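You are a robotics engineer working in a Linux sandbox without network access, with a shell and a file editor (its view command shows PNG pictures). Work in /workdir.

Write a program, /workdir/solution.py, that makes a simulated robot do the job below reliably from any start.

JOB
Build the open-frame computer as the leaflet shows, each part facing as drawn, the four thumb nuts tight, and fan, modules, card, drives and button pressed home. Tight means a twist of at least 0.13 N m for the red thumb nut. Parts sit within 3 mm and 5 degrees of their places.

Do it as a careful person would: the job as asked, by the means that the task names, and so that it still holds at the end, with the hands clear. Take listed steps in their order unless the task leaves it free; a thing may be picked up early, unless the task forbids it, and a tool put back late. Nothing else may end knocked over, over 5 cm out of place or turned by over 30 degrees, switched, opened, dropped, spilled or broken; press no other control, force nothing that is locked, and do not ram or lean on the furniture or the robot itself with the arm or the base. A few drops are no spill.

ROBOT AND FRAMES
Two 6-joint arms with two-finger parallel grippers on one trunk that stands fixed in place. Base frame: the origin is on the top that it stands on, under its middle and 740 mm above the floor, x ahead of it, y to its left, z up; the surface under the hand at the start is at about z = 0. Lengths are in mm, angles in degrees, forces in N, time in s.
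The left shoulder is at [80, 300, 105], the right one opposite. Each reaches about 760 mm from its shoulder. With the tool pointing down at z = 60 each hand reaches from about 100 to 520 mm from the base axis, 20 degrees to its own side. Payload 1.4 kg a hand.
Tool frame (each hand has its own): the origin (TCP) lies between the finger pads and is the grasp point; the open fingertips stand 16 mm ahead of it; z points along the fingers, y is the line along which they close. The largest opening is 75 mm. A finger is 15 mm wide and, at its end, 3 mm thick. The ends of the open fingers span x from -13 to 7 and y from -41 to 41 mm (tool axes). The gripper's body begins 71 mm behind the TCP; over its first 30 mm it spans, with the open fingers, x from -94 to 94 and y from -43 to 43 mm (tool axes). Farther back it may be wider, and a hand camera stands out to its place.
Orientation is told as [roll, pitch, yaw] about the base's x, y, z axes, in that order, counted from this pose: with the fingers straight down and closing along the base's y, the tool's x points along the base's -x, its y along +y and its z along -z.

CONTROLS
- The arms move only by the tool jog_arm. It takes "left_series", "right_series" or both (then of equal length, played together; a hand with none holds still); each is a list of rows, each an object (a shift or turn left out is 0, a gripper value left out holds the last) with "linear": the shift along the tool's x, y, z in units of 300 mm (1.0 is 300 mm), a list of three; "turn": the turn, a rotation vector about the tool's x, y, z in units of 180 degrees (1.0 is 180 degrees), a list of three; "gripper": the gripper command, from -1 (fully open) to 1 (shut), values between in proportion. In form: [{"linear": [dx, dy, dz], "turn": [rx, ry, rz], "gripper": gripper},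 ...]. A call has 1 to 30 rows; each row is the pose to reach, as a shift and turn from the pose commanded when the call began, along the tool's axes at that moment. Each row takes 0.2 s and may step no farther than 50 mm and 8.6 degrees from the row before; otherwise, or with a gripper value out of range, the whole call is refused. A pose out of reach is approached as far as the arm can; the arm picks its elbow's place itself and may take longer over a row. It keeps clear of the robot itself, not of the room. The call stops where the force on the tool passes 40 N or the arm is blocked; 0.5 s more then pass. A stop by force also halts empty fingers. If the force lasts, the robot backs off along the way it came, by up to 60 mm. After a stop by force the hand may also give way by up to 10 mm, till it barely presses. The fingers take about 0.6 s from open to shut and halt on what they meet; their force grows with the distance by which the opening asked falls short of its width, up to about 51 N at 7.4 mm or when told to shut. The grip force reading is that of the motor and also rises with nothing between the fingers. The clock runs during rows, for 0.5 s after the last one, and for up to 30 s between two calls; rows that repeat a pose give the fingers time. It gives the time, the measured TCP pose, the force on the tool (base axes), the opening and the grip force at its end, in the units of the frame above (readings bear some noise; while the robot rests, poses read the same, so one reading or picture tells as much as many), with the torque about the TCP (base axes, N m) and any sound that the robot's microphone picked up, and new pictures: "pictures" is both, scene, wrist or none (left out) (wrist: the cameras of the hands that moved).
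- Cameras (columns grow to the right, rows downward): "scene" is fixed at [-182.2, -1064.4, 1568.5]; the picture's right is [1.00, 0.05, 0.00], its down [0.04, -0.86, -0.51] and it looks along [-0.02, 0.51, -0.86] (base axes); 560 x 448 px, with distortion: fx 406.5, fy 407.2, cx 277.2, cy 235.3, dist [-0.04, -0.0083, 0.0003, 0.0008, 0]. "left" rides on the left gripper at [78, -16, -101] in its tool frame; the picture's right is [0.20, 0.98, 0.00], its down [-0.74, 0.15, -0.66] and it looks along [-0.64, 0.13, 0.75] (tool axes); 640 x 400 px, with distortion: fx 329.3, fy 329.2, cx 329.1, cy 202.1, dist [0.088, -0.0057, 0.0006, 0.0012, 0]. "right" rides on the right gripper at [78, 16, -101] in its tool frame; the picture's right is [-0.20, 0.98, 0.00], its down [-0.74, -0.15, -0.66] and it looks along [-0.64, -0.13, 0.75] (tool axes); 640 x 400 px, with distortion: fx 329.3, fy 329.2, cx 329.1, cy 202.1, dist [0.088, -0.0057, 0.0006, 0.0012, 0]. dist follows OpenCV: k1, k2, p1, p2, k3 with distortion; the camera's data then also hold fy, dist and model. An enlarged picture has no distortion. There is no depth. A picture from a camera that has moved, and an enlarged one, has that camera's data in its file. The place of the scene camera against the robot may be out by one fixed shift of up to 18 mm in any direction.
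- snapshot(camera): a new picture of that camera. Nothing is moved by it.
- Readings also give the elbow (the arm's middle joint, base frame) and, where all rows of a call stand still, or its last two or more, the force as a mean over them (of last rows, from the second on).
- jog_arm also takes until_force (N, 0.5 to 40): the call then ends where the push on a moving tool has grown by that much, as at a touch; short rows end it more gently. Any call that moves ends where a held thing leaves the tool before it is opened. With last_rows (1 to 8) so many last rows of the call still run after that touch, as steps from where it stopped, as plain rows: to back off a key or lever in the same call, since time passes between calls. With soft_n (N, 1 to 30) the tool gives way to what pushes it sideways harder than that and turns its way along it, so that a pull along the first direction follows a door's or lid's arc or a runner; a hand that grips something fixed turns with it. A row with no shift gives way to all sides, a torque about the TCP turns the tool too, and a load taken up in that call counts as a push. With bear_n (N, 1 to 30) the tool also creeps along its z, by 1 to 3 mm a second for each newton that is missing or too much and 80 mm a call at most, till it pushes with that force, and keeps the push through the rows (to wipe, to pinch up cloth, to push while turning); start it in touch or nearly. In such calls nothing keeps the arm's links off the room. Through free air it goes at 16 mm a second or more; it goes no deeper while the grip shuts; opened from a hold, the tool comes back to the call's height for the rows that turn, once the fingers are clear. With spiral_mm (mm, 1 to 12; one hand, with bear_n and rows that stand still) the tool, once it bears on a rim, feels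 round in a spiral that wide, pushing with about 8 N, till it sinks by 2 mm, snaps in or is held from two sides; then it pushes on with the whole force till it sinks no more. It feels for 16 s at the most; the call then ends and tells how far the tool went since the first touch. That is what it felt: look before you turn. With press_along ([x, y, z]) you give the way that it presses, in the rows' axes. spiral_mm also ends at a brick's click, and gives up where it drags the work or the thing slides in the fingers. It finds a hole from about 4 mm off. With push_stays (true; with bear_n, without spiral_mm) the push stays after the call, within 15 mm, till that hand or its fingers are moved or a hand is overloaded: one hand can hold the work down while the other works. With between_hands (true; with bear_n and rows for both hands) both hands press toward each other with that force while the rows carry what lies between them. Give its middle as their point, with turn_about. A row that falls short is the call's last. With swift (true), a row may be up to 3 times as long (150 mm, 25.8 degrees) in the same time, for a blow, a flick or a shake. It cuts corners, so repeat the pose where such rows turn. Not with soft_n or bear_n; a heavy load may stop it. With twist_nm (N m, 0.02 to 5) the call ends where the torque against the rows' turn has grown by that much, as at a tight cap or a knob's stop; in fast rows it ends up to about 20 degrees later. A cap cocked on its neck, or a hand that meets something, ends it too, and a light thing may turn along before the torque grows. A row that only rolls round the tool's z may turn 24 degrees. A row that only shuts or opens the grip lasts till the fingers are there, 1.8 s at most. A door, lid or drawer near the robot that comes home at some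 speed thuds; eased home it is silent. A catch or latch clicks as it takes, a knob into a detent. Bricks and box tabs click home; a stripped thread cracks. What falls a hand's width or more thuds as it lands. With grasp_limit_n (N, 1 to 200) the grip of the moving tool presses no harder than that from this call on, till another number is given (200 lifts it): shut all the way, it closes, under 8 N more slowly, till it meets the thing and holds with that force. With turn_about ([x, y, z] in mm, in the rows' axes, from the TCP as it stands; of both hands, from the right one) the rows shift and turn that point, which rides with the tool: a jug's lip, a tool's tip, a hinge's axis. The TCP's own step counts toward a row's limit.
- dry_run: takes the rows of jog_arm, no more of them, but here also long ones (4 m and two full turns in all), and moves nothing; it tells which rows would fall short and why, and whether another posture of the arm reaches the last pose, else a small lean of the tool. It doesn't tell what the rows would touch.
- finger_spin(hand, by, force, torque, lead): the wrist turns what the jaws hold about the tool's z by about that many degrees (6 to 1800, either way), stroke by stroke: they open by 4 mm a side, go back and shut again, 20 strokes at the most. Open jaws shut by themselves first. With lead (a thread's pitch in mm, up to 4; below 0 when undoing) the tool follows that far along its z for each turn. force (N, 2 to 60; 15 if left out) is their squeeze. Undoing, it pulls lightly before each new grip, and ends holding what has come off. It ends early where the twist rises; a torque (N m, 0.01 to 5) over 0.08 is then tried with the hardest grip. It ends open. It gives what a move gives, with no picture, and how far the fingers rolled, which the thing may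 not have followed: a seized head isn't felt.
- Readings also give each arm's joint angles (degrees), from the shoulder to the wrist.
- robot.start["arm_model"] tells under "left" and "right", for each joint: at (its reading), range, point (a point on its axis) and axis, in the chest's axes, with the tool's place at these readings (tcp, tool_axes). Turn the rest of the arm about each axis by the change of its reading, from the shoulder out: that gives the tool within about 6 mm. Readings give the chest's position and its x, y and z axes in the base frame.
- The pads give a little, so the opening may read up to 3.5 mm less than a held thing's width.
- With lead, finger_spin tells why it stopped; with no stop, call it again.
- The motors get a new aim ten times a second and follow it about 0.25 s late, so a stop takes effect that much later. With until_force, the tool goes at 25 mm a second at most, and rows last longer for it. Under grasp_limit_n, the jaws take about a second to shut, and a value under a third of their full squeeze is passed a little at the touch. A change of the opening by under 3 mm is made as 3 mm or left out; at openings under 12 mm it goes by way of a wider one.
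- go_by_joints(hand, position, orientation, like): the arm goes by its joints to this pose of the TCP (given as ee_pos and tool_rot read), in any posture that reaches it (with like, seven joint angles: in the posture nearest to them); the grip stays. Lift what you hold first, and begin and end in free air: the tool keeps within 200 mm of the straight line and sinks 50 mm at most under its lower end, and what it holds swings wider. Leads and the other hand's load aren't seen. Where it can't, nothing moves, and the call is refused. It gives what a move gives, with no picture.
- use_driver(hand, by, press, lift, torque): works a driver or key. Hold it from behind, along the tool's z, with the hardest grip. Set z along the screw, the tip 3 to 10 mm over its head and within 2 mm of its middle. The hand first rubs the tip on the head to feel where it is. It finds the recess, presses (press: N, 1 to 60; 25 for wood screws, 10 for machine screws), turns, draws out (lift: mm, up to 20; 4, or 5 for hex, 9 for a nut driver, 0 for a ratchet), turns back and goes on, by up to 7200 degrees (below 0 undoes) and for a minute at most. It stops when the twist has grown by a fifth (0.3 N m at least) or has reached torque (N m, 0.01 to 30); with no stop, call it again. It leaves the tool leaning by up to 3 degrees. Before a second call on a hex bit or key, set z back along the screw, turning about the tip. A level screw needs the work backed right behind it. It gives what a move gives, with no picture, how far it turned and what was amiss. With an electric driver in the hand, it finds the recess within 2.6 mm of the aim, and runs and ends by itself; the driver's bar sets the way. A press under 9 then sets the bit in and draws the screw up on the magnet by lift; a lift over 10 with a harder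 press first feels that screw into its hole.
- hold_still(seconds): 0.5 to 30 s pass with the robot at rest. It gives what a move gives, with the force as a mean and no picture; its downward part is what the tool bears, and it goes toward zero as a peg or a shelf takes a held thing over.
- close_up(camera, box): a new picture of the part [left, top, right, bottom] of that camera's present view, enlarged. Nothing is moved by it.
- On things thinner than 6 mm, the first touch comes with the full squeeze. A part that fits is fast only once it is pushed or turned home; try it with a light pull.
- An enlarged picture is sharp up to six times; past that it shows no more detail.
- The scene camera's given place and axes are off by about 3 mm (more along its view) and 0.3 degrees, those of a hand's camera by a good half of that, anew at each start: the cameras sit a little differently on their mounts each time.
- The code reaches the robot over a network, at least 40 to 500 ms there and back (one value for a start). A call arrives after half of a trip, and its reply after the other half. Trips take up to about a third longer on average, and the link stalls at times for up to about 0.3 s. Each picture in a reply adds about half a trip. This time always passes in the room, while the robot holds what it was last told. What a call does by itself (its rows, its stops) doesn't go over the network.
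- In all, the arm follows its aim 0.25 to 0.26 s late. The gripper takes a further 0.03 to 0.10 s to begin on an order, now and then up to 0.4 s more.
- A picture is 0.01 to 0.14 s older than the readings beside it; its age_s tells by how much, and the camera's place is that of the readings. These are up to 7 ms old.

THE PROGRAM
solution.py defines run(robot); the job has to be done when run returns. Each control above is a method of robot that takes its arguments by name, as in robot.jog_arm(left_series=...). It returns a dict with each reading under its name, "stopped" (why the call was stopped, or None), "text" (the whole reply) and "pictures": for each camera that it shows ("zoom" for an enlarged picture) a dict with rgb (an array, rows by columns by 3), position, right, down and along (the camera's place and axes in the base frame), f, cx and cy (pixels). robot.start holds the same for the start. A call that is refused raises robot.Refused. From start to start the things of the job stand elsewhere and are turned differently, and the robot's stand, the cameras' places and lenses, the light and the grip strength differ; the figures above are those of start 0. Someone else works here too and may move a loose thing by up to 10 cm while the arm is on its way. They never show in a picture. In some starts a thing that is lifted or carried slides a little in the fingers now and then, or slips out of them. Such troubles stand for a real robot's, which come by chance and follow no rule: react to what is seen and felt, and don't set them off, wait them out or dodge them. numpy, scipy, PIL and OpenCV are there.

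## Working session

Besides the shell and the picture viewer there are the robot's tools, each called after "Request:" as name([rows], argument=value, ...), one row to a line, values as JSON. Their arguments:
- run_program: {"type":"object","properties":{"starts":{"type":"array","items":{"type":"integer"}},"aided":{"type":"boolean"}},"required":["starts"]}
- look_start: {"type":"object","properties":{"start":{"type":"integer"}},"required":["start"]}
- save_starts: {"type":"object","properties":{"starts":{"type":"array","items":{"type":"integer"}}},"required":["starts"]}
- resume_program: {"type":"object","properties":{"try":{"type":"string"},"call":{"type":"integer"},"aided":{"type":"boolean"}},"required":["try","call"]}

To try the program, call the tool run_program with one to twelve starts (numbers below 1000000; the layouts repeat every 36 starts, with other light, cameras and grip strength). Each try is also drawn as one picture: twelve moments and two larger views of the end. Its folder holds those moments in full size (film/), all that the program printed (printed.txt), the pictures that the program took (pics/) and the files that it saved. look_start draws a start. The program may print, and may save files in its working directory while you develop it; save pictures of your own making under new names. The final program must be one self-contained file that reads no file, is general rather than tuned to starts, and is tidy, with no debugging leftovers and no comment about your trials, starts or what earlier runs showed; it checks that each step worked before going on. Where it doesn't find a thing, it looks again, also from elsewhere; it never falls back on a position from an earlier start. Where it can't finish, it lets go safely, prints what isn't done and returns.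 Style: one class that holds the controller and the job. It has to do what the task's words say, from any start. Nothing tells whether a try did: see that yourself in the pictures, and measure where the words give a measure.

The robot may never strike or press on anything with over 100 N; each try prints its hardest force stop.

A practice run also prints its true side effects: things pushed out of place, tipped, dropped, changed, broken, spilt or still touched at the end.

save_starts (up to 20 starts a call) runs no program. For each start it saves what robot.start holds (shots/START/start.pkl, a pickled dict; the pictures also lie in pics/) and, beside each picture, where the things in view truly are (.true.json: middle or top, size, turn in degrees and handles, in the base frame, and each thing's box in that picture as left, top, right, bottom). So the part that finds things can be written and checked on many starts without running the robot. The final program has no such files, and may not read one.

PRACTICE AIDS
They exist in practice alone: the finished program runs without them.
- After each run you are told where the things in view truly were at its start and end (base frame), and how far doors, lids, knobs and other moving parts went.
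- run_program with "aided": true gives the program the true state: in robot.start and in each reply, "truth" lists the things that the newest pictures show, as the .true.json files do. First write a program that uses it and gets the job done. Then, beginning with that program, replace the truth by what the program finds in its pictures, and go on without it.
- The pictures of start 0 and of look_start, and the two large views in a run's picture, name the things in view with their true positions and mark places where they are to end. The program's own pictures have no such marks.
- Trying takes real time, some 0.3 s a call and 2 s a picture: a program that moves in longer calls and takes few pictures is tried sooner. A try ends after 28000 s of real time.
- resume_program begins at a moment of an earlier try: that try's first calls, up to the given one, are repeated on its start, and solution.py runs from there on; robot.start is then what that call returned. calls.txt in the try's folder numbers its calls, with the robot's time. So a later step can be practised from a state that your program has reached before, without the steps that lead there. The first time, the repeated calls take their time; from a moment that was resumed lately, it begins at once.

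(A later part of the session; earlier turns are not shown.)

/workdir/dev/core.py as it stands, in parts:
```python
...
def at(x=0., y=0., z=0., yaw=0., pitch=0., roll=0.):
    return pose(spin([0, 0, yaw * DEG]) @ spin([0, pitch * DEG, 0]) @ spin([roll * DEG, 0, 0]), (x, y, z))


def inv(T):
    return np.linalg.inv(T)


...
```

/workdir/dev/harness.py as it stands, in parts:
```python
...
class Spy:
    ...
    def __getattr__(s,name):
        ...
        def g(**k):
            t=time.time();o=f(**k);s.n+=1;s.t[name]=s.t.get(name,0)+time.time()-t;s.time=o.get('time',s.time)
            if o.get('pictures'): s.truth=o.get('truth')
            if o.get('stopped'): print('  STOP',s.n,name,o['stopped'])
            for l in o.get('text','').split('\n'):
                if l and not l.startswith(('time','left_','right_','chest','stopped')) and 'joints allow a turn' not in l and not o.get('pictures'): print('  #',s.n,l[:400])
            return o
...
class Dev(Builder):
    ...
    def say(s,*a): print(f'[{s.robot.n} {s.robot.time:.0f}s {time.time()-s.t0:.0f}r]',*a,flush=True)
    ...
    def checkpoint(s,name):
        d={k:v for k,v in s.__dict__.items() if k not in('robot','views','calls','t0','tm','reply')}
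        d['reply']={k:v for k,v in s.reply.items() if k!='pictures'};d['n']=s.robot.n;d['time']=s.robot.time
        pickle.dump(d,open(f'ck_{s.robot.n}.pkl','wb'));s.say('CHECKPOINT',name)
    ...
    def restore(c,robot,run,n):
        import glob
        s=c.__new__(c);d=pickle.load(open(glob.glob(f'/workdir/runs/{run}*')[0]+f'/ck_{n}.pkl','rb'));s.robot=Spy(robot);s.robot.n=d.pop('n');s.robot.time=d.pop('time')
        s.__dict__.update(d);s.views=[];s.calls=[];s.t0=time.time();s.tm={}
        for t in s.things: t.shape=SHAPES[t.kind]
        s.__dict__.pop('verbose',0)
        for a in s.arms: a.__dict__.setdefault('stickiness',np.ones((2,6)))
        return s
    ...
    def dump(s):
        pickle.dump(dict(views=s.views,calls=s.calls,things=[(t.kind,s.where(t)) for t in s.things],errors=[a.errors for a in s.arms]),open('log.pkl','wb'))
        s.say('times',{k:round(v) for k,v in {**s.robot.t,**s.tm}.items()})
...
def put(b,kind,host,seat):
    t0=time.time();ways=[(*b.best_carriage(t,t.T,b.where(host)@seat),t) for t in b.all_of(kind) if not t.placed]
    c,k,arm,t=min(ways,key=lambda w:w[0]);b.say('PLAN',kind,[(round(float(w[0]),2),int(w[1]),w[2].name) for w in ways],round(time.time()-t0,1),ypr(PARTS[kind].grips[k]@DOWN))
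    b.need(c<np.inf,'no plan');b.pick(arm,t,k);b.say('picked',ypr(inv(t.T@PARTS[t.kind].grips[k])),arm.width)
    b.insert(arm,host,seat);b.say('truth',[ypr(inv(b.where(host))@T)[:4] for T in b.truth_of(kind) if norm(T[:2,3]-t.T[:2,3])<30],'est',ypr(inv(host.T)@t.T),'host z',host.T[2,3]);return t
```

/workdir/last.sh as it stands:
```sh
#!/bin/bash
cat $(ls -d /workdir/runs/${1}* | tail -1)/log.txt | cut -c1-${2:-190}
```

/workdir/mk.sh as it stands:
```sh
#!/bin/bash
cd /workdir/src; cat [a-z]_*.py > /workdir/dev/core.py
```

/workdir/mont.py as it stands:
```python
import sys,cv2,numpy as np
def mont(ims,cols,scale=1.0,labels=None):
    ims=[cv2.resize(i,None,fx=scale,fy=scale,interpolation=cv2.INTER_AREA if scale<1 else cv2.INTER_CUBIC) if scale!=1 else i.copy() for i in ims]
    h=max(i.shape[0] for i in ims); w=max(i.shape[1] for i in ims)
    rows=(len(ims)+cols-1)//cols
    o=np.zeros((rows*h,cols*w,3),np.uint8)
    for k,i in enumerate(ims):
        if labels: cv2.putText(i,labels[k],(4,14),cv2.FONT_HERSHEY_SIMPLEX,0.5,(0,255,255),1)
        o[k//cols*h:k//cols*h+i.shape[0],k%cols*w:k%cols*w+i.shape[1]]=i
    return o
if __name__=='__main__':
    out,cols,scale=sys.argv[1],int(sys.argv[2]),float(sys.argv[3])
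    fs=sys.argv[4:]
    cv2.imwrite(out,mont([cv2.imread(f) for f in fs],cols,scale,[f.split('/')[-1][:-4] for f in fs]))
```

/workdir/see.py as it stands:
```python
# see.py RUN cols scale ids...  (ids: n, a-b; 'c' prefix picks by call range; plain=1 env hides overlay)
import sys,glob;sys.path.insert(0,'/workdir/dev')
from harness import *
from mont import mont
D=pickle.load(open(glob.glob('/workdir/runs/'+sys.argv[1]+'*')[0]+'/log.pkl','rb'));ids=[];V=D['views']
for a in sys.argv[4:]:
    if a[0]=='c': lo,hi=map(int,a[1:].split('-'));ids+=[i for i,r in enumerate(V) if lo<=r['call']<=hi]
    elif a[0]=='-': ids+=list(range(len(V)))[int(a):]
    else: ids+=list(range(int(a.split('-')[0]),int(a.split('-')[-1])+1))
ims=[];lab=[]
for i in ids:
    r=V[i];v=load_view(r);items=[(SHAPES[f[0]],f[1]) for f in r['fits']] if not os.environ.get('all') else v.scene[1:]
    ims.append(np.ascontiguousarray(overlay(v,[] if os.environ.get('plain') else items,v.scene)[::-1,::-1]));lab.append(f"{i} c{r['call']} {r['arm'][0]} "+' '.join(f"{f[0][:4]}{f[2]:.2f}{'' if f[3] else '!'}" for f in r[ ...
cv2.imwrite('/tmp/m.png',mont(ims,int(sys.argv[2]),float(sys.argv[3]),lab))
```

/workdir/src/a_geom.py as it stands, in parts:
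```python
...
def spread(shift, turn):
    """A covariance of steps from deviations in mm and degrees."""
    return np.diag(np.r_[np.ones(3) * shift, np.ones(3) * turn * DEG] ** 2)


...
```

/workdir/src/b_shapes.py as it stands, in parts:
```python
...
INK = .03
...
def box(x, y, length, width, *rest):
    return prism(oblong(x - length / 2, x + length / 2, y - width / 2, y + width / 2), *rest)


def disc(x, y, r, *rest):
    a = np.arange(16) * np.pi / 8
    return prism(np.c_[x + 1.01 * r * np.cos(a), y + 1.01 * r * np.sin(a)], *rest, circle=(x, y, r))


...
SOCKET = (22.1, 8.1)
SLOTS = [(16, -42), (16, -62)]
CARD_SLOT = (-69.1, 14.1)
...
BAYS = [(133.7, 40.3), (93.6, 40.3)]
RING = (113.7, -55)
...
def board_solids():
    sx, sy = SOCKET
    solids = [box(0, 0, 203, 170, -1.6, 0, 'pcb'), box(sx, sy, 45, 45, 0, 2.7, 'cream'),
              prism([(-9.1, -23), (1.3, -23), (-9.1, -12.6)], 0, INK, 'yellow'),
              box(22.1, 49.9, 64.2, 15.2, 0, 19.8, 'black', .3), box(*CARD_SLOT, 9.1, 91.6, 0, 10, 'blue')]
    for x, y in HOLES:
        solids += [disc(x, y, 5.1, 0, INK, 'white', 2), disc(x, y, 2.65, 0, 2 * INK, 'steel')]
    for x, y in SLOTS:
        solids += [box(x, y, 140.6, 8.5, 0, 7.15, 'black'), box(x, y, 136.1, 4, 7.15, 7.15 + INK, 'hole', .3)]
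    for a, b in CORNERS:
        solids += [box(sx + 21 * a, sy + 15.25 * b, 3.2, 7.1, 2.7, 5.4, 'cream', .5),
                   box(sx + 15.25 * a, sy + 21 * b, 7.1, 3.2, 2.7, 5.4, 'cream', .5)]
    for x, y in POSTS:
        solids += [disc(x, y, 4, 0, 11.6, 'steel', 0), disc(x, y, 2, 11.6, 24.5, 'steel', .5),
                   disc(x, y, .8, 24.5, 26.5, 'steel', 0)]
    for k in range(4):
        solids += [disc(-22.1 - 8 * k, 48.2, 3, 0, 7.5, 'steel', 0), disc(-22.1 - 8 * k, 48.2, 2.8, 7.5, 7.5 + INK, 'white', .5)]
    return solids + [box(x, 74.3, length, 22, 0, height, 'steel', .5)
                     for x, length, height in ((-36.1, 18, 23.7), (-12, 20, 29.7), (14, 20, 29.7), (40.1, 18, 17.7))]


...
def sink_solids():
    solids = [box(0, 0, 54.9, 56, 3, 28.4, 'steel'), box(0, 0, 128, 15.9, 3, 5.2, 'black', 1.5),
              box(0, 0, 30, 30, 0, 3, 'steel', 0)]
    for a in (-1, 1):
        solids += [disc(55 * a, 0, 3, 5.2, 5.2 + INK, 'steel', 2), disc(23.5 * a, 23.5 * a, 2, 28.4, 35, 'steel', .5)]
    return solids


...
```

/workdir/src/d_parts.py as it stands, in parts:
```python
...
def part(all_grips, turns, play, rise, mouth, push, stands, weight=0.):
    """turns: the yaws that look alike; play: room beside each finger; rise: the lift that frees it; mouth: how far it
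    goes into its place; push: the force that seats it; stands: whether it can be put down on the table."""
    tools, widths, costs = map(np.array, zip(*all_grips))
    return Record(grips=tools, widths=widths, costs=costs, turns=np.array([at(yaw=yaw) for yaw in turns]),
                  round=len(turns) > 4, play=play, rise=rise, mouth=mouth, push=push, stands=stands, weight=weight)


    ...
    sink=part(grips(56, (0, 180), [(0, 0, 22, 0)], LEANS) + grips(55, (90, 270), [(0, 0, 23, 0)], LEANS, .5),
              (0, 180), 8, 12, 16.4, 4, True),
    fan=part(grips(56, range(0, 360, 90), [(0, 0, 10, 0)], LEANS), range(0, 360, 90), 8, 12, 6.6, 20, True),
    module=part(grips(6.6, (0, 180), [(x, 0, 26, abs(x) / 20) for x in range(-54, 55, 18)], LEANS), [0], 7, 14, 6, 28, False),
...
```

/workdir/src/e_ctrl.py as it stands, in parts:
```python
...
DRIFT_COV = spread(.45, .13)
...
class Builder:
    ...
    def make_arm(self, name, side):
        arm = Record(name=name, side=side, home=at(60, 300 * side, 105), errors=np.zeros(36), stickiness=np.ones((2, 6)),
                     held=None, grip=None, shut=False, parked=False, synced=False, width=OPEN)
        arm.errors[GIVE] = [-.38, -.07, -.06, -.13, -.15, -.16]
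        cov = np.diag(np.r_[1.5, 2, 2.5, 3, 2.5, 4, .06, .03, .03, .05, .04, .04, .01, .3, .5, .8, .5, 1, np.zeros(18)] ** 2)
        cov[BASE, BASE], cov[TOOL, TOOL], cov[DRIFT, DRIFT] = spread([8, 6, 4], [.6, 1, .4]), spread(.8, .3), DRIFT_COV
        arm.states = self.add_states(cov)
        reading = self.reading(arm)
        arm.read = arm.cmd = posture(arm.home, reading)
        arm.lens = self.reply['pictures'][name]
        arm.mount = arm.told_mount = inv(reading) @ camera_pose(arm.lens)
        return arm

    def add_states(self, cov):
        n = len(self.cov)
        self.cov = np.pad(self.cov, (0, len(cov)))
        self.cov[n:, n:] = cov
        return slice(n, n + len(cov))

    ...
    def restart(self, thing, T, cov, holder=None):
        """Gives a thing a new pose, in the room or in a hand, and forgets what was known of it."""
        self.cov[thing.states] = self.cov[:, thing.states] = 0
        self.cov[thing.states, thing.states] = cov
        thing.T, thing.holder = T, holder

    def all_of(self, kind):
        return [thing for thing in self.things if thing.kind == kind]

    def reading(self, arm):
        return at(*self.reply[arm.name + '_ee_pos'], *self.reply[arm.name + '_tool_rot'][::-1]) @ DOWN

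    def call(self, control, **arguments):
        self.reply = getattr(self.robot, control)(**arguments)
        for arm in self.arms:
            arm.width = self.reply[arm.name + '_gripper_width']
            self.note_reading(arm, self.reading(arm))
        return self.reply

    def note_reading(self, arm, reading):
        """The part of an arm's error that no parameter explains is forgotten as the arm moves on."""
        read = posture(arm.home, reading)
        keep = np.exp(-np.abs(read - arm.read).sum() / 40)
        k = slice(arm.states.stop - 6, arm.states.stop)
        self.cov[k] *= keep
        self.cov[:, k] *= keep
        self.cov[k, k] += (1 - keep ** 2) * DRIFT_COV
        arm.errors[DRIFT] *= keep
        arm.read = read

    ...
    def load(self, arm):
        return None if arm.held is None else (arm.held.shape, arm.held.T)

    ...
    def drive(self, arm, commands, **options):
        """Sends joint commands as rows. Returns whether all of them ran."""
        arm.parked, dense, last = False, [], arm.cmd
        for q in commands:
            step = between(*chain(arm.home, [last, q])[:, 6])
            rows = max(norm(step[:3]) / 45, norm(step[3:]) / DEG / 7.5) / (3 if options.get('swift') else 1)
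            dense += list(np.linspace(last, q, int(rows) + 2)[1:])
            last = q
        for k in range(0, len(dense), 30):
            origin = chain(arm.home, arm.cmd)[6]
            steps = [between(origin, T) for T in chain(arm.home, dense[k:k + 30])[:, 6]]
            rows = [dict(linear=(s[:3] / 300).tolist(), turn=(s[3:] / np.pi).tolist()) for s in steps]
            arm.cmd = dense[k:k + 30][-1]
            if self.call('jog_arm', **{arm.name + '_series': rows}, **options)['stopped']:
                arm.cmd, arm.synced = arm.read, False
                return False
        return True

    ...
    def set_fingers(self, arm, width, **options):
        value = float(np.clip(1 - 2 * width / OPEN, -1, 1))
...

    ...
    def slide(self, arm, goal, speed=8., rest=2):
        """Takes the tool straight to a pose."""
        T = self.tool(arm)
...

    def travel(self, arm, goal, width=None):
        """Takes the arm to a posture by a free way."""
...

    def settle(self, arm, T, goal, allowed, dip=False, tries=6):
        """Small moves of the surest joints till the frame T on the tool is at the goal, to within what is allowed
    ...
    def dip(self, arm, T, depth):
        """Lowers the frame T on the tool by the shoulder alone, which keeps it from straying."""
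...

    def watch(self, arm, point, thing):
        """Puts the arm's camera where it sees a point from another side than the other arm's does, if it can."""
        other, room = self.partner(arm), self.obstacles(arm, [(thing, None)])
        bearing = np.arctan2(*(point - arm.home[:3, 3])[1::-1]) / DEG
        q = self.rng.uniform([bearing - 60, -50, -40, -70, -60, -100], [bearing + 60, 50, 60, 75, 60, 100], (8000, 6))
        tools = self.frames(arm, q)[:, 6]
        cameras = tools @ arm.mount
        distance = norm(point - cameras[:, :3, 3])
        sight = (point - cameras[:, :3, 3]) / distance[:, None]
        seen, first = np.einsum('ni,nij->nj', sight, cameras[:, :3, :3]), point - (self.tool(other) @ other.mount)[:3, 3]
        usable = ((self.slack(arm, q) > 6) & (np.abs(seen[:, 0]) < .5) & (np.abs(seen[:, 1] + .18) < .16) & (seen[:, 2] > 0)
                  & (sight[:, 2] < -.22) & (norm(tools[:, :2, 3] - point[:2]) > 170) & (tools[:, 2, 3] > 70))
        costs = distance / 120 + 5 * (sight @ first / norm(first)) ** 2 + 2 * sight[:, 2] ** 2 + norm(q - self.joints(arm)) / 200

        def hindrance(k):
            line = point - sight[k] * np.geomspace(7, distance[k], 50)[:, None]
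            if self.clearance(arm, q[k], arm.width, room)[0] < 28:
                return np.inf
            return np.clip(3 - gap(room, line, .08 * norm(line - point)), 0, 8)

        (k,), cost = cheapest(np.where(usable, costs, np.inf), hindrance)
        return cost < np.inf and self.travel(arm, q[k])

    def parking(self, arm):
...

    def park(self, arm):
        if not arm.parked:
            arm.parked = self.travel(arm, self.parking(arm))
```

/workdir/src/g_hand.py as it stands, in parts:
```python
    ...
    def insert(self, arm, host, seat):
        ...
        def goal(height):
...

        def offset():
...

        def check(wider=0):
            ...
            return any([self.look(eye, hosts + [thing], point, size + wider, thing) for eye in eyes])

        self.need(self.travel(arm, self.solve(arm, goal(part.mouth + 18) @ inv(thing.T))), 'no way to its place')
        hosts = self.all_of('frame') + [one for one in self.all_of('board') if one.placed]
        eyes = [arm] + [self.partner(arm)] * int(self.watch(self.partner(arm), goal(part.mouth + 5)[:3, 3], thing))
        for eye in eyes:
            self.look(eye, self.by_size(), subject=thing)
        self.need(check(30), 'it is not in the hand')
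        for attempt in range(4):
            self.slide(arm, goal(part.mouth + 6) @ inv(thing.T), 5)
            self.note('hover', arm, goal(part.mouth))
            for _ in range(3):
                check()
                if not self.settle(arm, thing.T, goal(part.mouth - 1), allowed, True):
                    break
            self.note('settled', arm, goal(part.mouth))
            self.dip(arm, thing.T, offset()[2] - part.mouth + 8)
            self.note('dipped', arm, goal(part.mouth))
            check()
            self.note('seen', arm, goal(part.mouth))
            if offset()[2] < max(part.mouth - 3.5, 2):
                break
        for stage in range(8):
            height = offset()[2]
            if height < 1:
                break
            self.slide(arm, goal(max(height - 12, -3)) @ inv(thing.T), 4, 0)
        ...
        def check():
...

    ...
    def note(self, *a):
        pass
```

View /tmp/m.png

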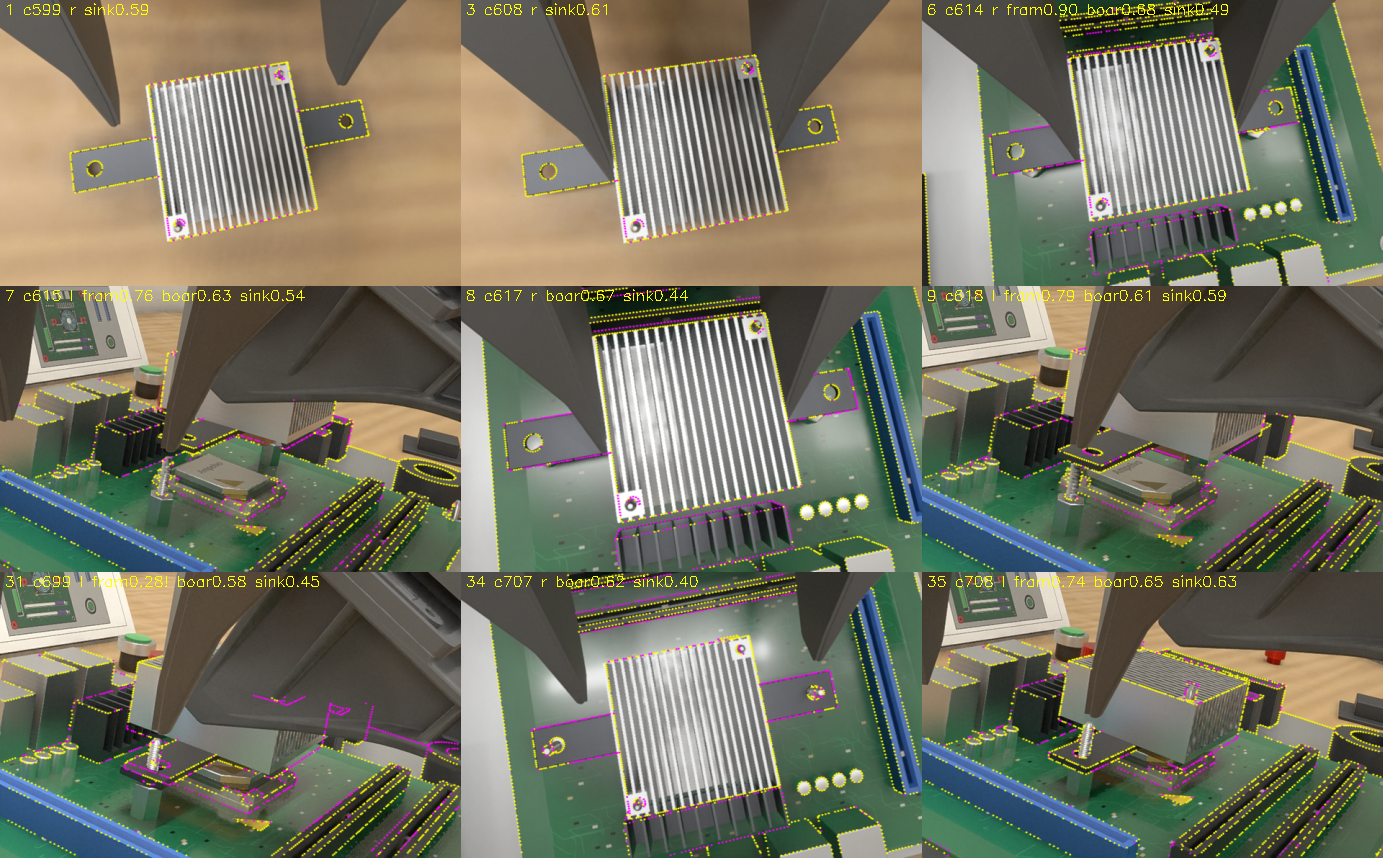

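```bash
cd /workdir; cat jl.py; python jl.py 030 606 640 | cut -c1-170
```

```text
import sys,glob;sys.path.insert(0,'/workdir/dev')
from harness import *
D=pickle.load(open(glob.glob('/workdir/runs/'+sys.argv[1]+'*')[0]+'/log.pkl','rb'));lo,hi=int(sys.argv[2]),int(sys.argv[3]);last=[None,None]
for c in D['calls']:
    for i,a in enumerate(c['arms']):
        if a['moved'] and last[i] is not None and lo<=c['n']<=hi: print(c['n'],'dcmd',a['cmd']-last[i]['cmd'],'dread',a['read']-last[i]['read'],'lag',a['cmd']-a['read'])
        last[i]=a
606 dcmd [0. 0. 0. 0. 0. 0.] dread [-0.09 -0.    0.   -0.    0.1   0.  ] lag [-0.07 -0.52 -0.01 -0.06 -0.05 -0.03]
607 dcmd [ 0.1  -1.72 -1.91  4.14  0.06  0.04] dread [ 0.14 -1.17 -2.01  2.87 -0.04 -0.04] lag [-0.11 -1.07  0.08  1.21  0.05  0.04]
609 dcmd [ 45.57   7.97 -40.18  -0.46 -21.82 -76.72] dread [ 45.45   5.95 -38.99   0.23 -19.28 -75.08] lag [ 0.01  0.95 -1.11  0.53 -2.49 -1.59]
610 dcmd [ 20.82   5.87   3.15 -21.14  -7.37 -35.27] dread [ 20.89   7.72   2.46 -20.07  -8.38 -36.78] lag [-0.06 -0.89 -0.42 -0.54 -1.48 -0.09]
611 dcmd [-34.35 -12.11  38.26 -15.13 -38.1   65.83] dread [-34.47 -11.99  38.   -15.28 -37.46  65.86] lag [ 0.17 -0.3   0.29  0.02 -0.51  0.13]
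616 dcmd [-0.07  0.34  2.55 -3.03  0.12  0.04] dread [ 0.09 -0.16  2.53 -3.15 -0.61 -0.36] lag [-0.18 -0.41 -0.2  -0.52 -0.77  0.3 ]
619 dcmd [ 0.35  0.47 -0.37  0.24 -0.57  0.19] dread [ 0.1   0.    0.03 -0.04 -0.03  0.34] lag [ 0.08  0.06 -0.6  -0.23 -1.3   0.16]
620 dcmd [-0.11 -0.32  0.45 -0.53  0.3  -0.06] dread [ 0.01 -0.02 -0.01 -0.33 -0.01 -0.  ] lag [-0.04 -0.24 -0.14 -0.43 -0.99  0.1 ]
621 dcmd [ 0.06  0.   -0.03  0.03 -0.17  0.03] dread [ 0.07  0.04 -0.03  0.02 -0.35  0.22] lag [-0.05 -0.28 -0.14 -0.43 -0.81 -0.09]
622 dcmd [ 0.08  0.05 -0.03  0.03 -0.22  0.1 ] dread [-0.07  0.06 -0.08 -0.49  0.02  0.02] lag [ 0.1  -0.29 -0.08  0.09 -1.04 -0.01]
623 dcmd [-0.14  0.07 -0.09  0.09  0.37 -0.13] dread [-0.04 -0.07  0.08  0.86  0.03 -0.36] lag [-0.01 -0.16 -0.25 -0.68 -0.7   0.22]
624 dcmd [ 0.01 -0.08  0.08 -0.09 -0.03 -0.  ] dread [ 0.06  0.01  0.05 -0.48 -0.11  0.09] lag [-0.06 -0.25 -0.21 -0.29 -0.62  0.13]
627 dcmd [ 0.11  0.3  -0.39  0.44 -0.26  0.04] dread [ 0.07  0.01 -0.04  0.05  0.1  -0.  ] lag [-0.02  0.04 -0.56  0.09 -0.98  0.17]
628 dcmd [ 0.03 -0.3   0.41 -0.47 -0.09  0.01] dread [ 0.06  0.09 -0.1   0.07 -0.27  0.4 ] lag [-0.04 -0.35 -0.05 -0.44 -0.8  -0.21]
629 dcmd [ 0.07  0.12 -0.12  0.13 -0.18  0.05] dread [-0.   -0.08  0.09 -0.06  0.04 -0.28] lag [ 0.02 -0.15 -0.26 -0.25 -1.03  0.12]
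630 dcmd [-0.04 -0.09  0.1  -0.11  0.1  -0.03] dread [ 0.    0.08 -0.08 -0.02 -0.21  0.06] lag [-0.02 -0.32 -0.08 -0.34 -0.72  0.03]
631 dcmd [ 0.02  0.09 -0.08  0.1  -0.07 -0.03] dread [-0.   -0.02  0.05 -0.03  0.   -0.  ] lag [ 0.01 -0.21 -0.22 -0.21 -0.79  0.  ]
632 dcmd [-0.02 -0.03  0.05 -0.06  0.04 -0.  ] dread [-0.01 -0.05  0.08 -0.25  0.07 -0.12] lag [ 0.01 -0.19 -0.24 -0.02 -0.81  0.12]
635 dcmd [ 0.08  0.25 -0.39  0.34 -0.02  0.19] dread [ 0.01  0.06 -0.07  0.33  0.    0.26] lag [ 0.08  0.01 -0.55 -0.01 -0.84  0.05]
636 dcmd [-0.12 -0.26  0.4  -0.38  0.31 -0.2 ] dread [ 0.04 -0.04  0.06 -0.09 -0.08 -0.09] lag [-0.08 -0.22 -0.21 -0.3  -0.45 -0.05]
637 dcmd [ 0.11 -0.02  0.05 -0.05 -0.3   0.06] dread [ 0.02  0.02 -0.01 -0.   -0.    0.02] lag [ 0.02 -0.26 -0.15 -0.34 -0.75 -0.01]
638 dcmd [-0.03  0.03 -0.01  0.01  0.07  0.01] dread [0. 0. 0. 0. 0. 0.] lag [-0.01 -0.23 -0.17 -0.34 -0.67  0.  ]
639 dcmd [ 0.01 -0.    0.    0.   -0.03 -0.  ] dread [ 0.02  0.02 -0.03  0.02 -0.    0.02] lag [-0.01 -0.25 -0.14 -0.35 -0.7  -0.02]
640 dcmd [ 0.02  0.02 -0.03  0.03 -0.06  0.02] dread [-0.    0.03 -0.07  0.2  -0.04 -0.01] lag [ 0.01 -0.26 -0.1  -0.52 -0.72  0.01]
```

```bash
cd /workdir; grep -h "977" runs/030*/log.txt | cut -c1-420; python - <<'E'
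import pickle,glob,numpy as np
np.set_printoptions(precision=1,suppress=True)
D=pickle.load(open(glob.glob('runs/030*')[0]+'/log.pkl','rb'))
for c in D['calls']:
    if c['n']>=970: a=c['arms'][0];print(c['n'],a['cmd'],a['read'],a['w'],a['M'])
print(D['errors'][0][:6])
d=pickle.load(open('shots/21/start.pkl','rb'));print(d.keys());print([j['range'] for j in d['arm_model']['left']['joints']] if 'joints' in d['arm_model']['left'] else d['arm_model']['left'])
E
python see.py 030 3 .72 -3
```

```text
  # 977 left hand out of reach, approached as far as the arm can: row 1 (row 1: the arm can't take that pose from this posture; short by 0.0 mm and 3.0 degrees)
970 [-52.2  17.7   5.7  67.3  -1.2 111.3] [-52.7  19.    4.4  67.6  -0.5 108.4] 29.0 [0.03, -0.01, 0.0]
971 [-39.7  25.3  -6.1  70.6  -0.3 -69.9] [-40.3  27.2  -7.6  71.6  -0.6 -68.5] 29.0 [0.0, 0.04, -0.03]
973 [-39.7  25.4  -6.2  70.7   0.7 -69.9] [-40.3  27.   -7.1  71.3  -0.3 -69.6] 29.0 [-0.01, 0.06, -0.04]
974 [-39.7  25.4  -6.2  70.7   0.7 -69.9] [-40.3  27.1  -7.2  71.7  -0.  -69.6] 16.3 [0.06, -0.06, -0.1]
975 [-41.1  29.7  -9.1  71.6   0.6 -62.5] [-40.8  28.   -8.4  72.   -0.1 -64.1] 16.0 [-0.01, 0.05, 0.1]
976 [-41.5  30.6 -10.4  72.5   1.1 -56.8] [-41.1  29.1 -10.   72.8  -0.  -59.6] 16.0 [-0.14, -0.11, 0.33]
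977 [-41.5  30.6 -10.4  72.5   1.1 -56.8] [-40.9  29.   -9.9  72.7  -0.2 -59.5] 29.0 [-0.02, 0.0, 0.05]
979 [-40.6  28.4 -15.3  78.3  -0.5 -59.6] [-40.3  27.1 -12.7  76.5  -0.7 -61.3] 29.0 [-0.02, 0.0, -0.03]
[ 0.1 -0.1  0.6 -1.2 -0.3  2.9]
dict_keys(['stopped', 'text', 'time', 'left_ee_pos', 'left_tool_rot', 'left_force', 'left_ft_torque', 'left_gripper_width', 'left_grip_force', 'left_joint angles', 'left_elbow', 'right_ee_pos', 'right_tool_rot', 'right_force', 'right_ft_torque', 'right_gripper_width', 'right_grip_force', 'right_joint angles', 'right_elbow', 'chest position', 'chest axes', 'pictures', 'arm_model'])
{'at': [0.63, 25.04, 0.0, 76.7, 79.0, 89.11, 0.96], 'range': [[-148.0, 173.0], [-88.0, 118.0], [0.0, 0.0], [2.0, 175.0], [-88.0, 88.0], [2.0, 178.0], [-118.0, 118.0]], 'point': [[60.0, 300.0, -40.9], [80.0, 299.8, 0.0], [80.0, 299.8, 0.0], [191.7, 298.5, 239.2], [443.8, 295.8, 248.1], [482.4, 295.4, 173.6], [442.4, 295.2, 138.8]], 'axis': [[0.0, 0.0, -1.0], [0.011, 0.9999, 0.0], [0.0, 0.0, 0.0], [0.011, 0.9999, 0.0], [0.011, 0.9999, 0.0], [0.9999, -0.011, -0.0129], [0.0131, 0.0153, 0.9998]], 'slides': [False, False, False, False, False, False, False], 'tcp': [396.7, 293.0, 8.4], 'tool_axes': [[-0.9999, -0.0057, 0.0132], [-0.0059, 0.9999, -0.0152], [-0.0131, -0.0153, -0.9998]]}
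```

View /tmp/m.png

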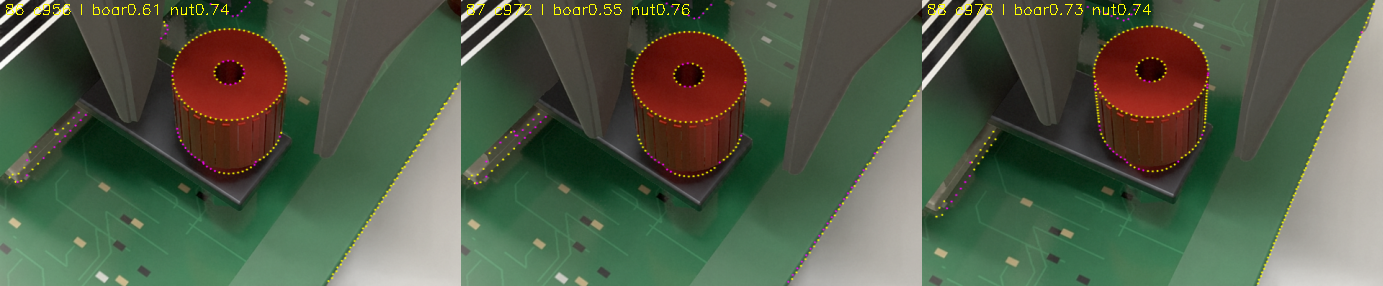

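```bash
cd /workdir
python - <<'E'
p='src/e_ctrl.py';s=open(p).read()
s=s.replace("""            self.note_reading(arm, self.reading(arm))
        return self.reply
""","""            self.note_reading(arm, self.reading(arm))
            if arm.name + '_series' in arguments and (self.reply['stopped'] or 'out of reach' in self.reply['text']):
                arm.cmd, arm.synced = arm.read, False
                self.cov[arm.drift, arm.drift] += 2 * DRIFT_COV
        return self.reply
""")
s=s.replace("""        k = slice(arm.states.stop - 6, arm.states.stop)
        self.cov[k] *= keep
        self.cov[:, k] *= keep
        self.cov[k, k] +=""","""        self.cov[arm.drift] *= keep
        self.cov[:, arm.drift] *= keep
        self.cov[arm.drift, arm.drift] +=""")
s=s.replace("""        arm.states = self.add_states(cov)
""","""        arm.states = self.add_states(cov)
        arm.drift = slice(arm.states.stop - 6, arm.states.stop)
""")
s=s.replace("""                arm.cmd, arm.synced = arm.read, False
                return False
        return True""","""                return False
        return True""")
s=s.replace("(np.abs(seen[:, 1] + .18) < .16) & (seen[:, 2] > 0)","(seen[:, 2] > 0)\n                  & (seen[:, 1] > -.42) & (seen[:, 1] < .6 * np.abs(seen[:, 0]) - .25)")
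s=s.replace("""        return cost < np.inf and self.travel(arm, q[k])""","""        return cost < np.inf and self.travel(arm, q[k])""")
s=s.replace("""        if not arm.parked:
            arm.parked = self.travel(arm, self.parking(arm))""","""        if not arm.parked:
            arm.parked = self.travel(arm, self.parking(arm))
        if arm.held is None and arm.width > 3:
            self.set_fingers(arm, 0)""")
open(p,'w').write(s)
p='dev/harness.py';s=open(p).read()
s=s.replace("a.__dict__.setdefault('stickiness',np.ones((2,6)))","a.__dict__.setdefault('stickiness',np.ones((2,6)));a.drift=slice(a.states.stop-6,a.states.stop)")
s=s.replace("""            for l in o.get('text','').split('\\n'):""","""            for kk in o:
                if kk not in s.start and kk not in s.t: s.t[kk]=0;print('  KEY',kk,o[kk])
            for l in o.get('text','').split('\\n'):""")
open(p,'w').write(s)
p='src/b_shapes.py';s=open(p).read()
s=s.replace("""box(0, 0, 54.9, 56, 3, 28.4, 'steel'), box(0, 0, 128, 15.9, 3, 5.2, 'black', 1.5),
              box(0, 0, 30, 30, 0, 3, 'steel', 0)]""","""box(0, 0, 54.9, 56, 4.2, 29.6, 'steel'), box(0, 0, 128, 15.9, 4.2, 6.3, 'black', 1.5),
              box(0, 0, 30, 30, 0, 4.2, 'steel', 0)]""")
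s=s.replace("disc(55 * a, 0, 3, 5.2, 5.2 + INK, 'steel', 2), disc(23.5 * a, 23.5 * a, 2, 28.4, 35, 'steel', .5)","disc(55 * a, 0, 3, 6.3, 6.3 + INK, 'steel', 2), disc(23.5 * a, 23.5 * a, 2, 29.6, 35, 'steel', .5)")
s=s.replace("box(sx, sy, 45, 45, 0, 2.7, 'cream')","box(sx, sy, 45, 45, 0, 2.9, 'cream')").replace("3.2, 7.1, 2.7, 5.4","3.2, 7.1, 2.9, 5.5").replace("7.1, 3.2, 2.7, 5.4","7.1, 3.2, 2.9, 5.5")
open(p,'w').write(s)
p='src/d_parts.py';s=open(p).read()
s=s.replace("(0, 180), 8, 12, 16.4, 4, True)","(0, 180), 8, 12, 15, 4, True, 1.5)")
s=s.replace("range(0, 360, 90), 8, 12, 6.6, 20, True)","range(0, 360, 90), 8, 12, 5.4, 20, True)")
open(p,'w').write(s)
p='src/g_hand.py';s=open(p).read()
a=s.index("        for attempt in range(4):\n            self.slide(arm, goal(part.mouth + 6)");b=s.index("            self.note('settled'")
s=s[:a]+"""        for attempt in range(4):
            self.slide(arm, goal(part.mouth + 6) @ inv(thing.T), 5)
            self.note('hover', arm, goal(part.mouth))
            for _ in range(4):
                check()
                above = offset()[2] - part.mouth
                if not 3 < above < 10:
                    self.dip(arm, thing.T, above - 6)
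                if not self.settle(arm, thing.T, goal(part.mouth - 1), allowed, True, 4) and 3 < above < 10:
                    break
"""+s[b:]
open(p,'w').write(s)
E
./mk.sh; cat > solution.py <<'E'
import sys; sys.path.insert(0,'/workdir/dev')
from harness import *
def run(robot):
    b=Dev.restore(robot,'030_start21',979);b.cheat=True;b.verbose=0
    try:
        fr=b.all_of('frame')[0];bo=b.all_of('board')[0];sk=b.all_of('sink')[0];b.restart(sk,bo.T@at(*SOCKET,7.4,-.5),spread(.4,.4))
        for kind,host,S in [('fan',sk,at(z=29.6))]+[('module',bo,at(*p,1)) for p in SLOTS]+[('card',bo,at(*CARD_SLOT,1)),('button',fr,at(*RING,3))]+[('drive',fr,at(*p,0)) for p in BAYS]:
            try: t=put(b,kind,host,S);b.checkpoint(kind)
            except RuntimeError as e:
                b.say('FAIL',kind,e)
                if any(a.held for a in b.arms): break
    finally: b.dump()
E
```

```text
(no output)
```

Request:
resume_program(try="030_start21", call=979, aided=true)

```text
start 21: the program ran to its end; ended at 1781 s after 45 calls; force stops 0; side effects: oc ram1 is still touched; picture: runs/031_start21/film.png
truly, at the start (base frame, mm): open frame middle [304.0, 52.0, 23.0], turned -88.0 degrees; green motherboard middle [305.0, 353.0, 36.0], turned -89.0 degrees; white spacer middle [496.0, -165.0, 8.0], turned 57.0 degrees; white spacer middle [415.0, -162.0, 8.0], turned 138.0 degrees; red thumb nut middle [393.0, -204.0, 10.0], turned -73.0 degrees; red thumb nut middle [389.0, -319.0, 10.0], turned -37.0 degrees; heat sink fan middle [272.0, 607.0, 8.0], turned 88.0 degrees; ram module middle [529.0, 335.0, 21.0], turned -121.0 degrees; ram module middle [562.0, 315.0, 21.0], turned -121.0 degrees; graphics card middle [280.0, -466.0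, 42.0], turned -117.0 degrees; solid-state drive middle [409.0, 527.0, 54.0], turned -111.0 degrees; solid-state drive middle [423.0, 565.0, 54.0], turned -111.0 degrees; start button middle [483.0, -120.0, 12.0], turned 91.0 degrees; module stand middle [546.0, 325.0, 5.0], turned -121.0 degrees; card stand middle [283.0, -469.0, 8.0], turned -117.0 degrees; drive stand middle [416.0, 546.0, 11.0], turned -111.0 degrees
truly, at the end (base frame, mm): open frame middle [303.0, 52.0, 23.0], turned -88.0 degrees; green motherboard middle [301.0, 104.0, 48.0], turned -88.0 degrees; white spacer middle [382.0, 207.0, 24.0], turned 77.0 degrees; heat sink middle [310.0, 83.0, 59.0], turned -89.0 degrees; heat sink fan middle [262.0, 628.0, 8.0], turned 89.0 degrees; ram module middle [505.0, 354.0, 21.0], turned -119.0 degrees; ram module middle [537.0, 337.0, 36.0], turned -118.0 degrees; graphics card middle [280.0, -466.0, 42.0], turned -117.0 degrees; solid-state drive middle [409.0, 527.0, 54.0], turned -111.0 degrees; solid-state drive middle [423.0, 565.0, 54.0], turned -111.0 degrees; module stand middle [524.0, 344.0, 5.0], turned -119.0 degrees; motherboard rest middle [305.0, 353.0, 10.0], turned -89.0 degrees; card stand middle [283.0, -469.0, 8.0], turned -117.0 degrees; drive stand middle [416.0, 546.0, 11.0], turned -111.0 degrees; computer leaflet middle [632.0, 10.0, 133.0], turned -90.0 degrees
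```

```bash
cd /workdir; ./last.sh 031 150 | grep -v 'hover\|dipped'
```

```text
[979 1706s 0r] PLAN fan [(0.92, 5, 'left')] 0.2 [ -1.56   0.    19.36   0.   -10.     0.  ]
  KEY left_mean force [-0.78, 0.0, -1.0]
  KEY right_mean force [-0.66, 0.01, -0.97]
  KEY right joints allow a turn about the tool's z of [120.0, -130.0]
  KEY taken 
  KEY 2.38 times; it has an f, cx and cy of its own 
  KEY 2.41 times; it has an f, cx and cy of its own 
[1001 1742s 14r] FAIL fan the fingers missed it
[1001 1742s 14r] PLAN module [(5.56, 84, 'left'), (5.24, 59, 'left')] 0.1 [19.56  0.   35.36  0.   10.    0.  ]
  KEY 1.77 times; it has an f, cx and cy of its own 
  KEY 1.79 times; it has an f, cx and cy of its own 
  KEY 1.52 times; it has an f, cx and cy of its own 
[1024 1781s 29r] picked [0.45 0.14 9.91 0.21 2.98 0.19] 5.9
[1024 1781s 29r] FAIL module its place is out of reach with this grip
[1024 1781s 29r] times {'jog_arm': 20, 'left_mean force': 0, 'right_mean force': 0, "right joints allow a turn about the tool's z of": 0, 'snapshot': 
```

```bash
cd /workdir; ls; wc -l src/*.py dev/*.py; cat solution.py
```

```text
dev
jl.py
k0.py
lagfit.py
last.sh
mk.sh
mont.py
pics
runs
see.py
shots
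show.py
solution.py
src
start0
tab.py
   142 src/a_geom.py
   189 src/b_shapes.py
   166 src/c_vision.py
    63 src/d_parts.py
   425 src/e_ctrl.py
    22 src/f_find.py
   244 src/g_hand.py
   119 dev/base.py
    39 dev/calib.py
  1251 dev/core.py
   100 dev/harness.py
    74 dev/models.py
    16 dev/plot.py
    12 dev/rect.py
    34 dev/rough.py
    13 dev/t1.py
    10 dev/t2.py
     8 dev/t3.py
     5 dev/t4.py
    47 dev/t5.py
    23 dev/t6.py
    17 dev/t7.py
    13 dev/t8.py
    40 dev/t9.py
   176 dev/vis.py
  3248 total
import sys; sys.path.insert(0,'/workdir/dev')
from harness import *
def run(robot):
    b=Dev.restore(robot,'030_start21',979);b.cheat=True;b.verbose=0
    try:
        fr=b.all_of('frame')[0];bo=b.all_of('board')[0];sk=b.all_of('sink')[0];b.restart(sk,bo.T@at(*SOCKET,7.4,-.5),spread(.4,.4))
        for kind,host,S in [('fan',sk,at(z=29.6))]+[('module',bo,at(*p,1)) for p in SLOTS]+[('card',bo,at(*CARD_SLOT,1)),('button',fr,at(*RING,3))]+[('drive',fr,at(*p,0)) for p in BAYS]:
            try: t=put(b,kind,host,S);b.checkpoint(kind)
            except RuntimeError as e:
                b.say('FAIL',kind,e)
                if any(a.held for a in b.arms): break
    finally: b.dump()
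```

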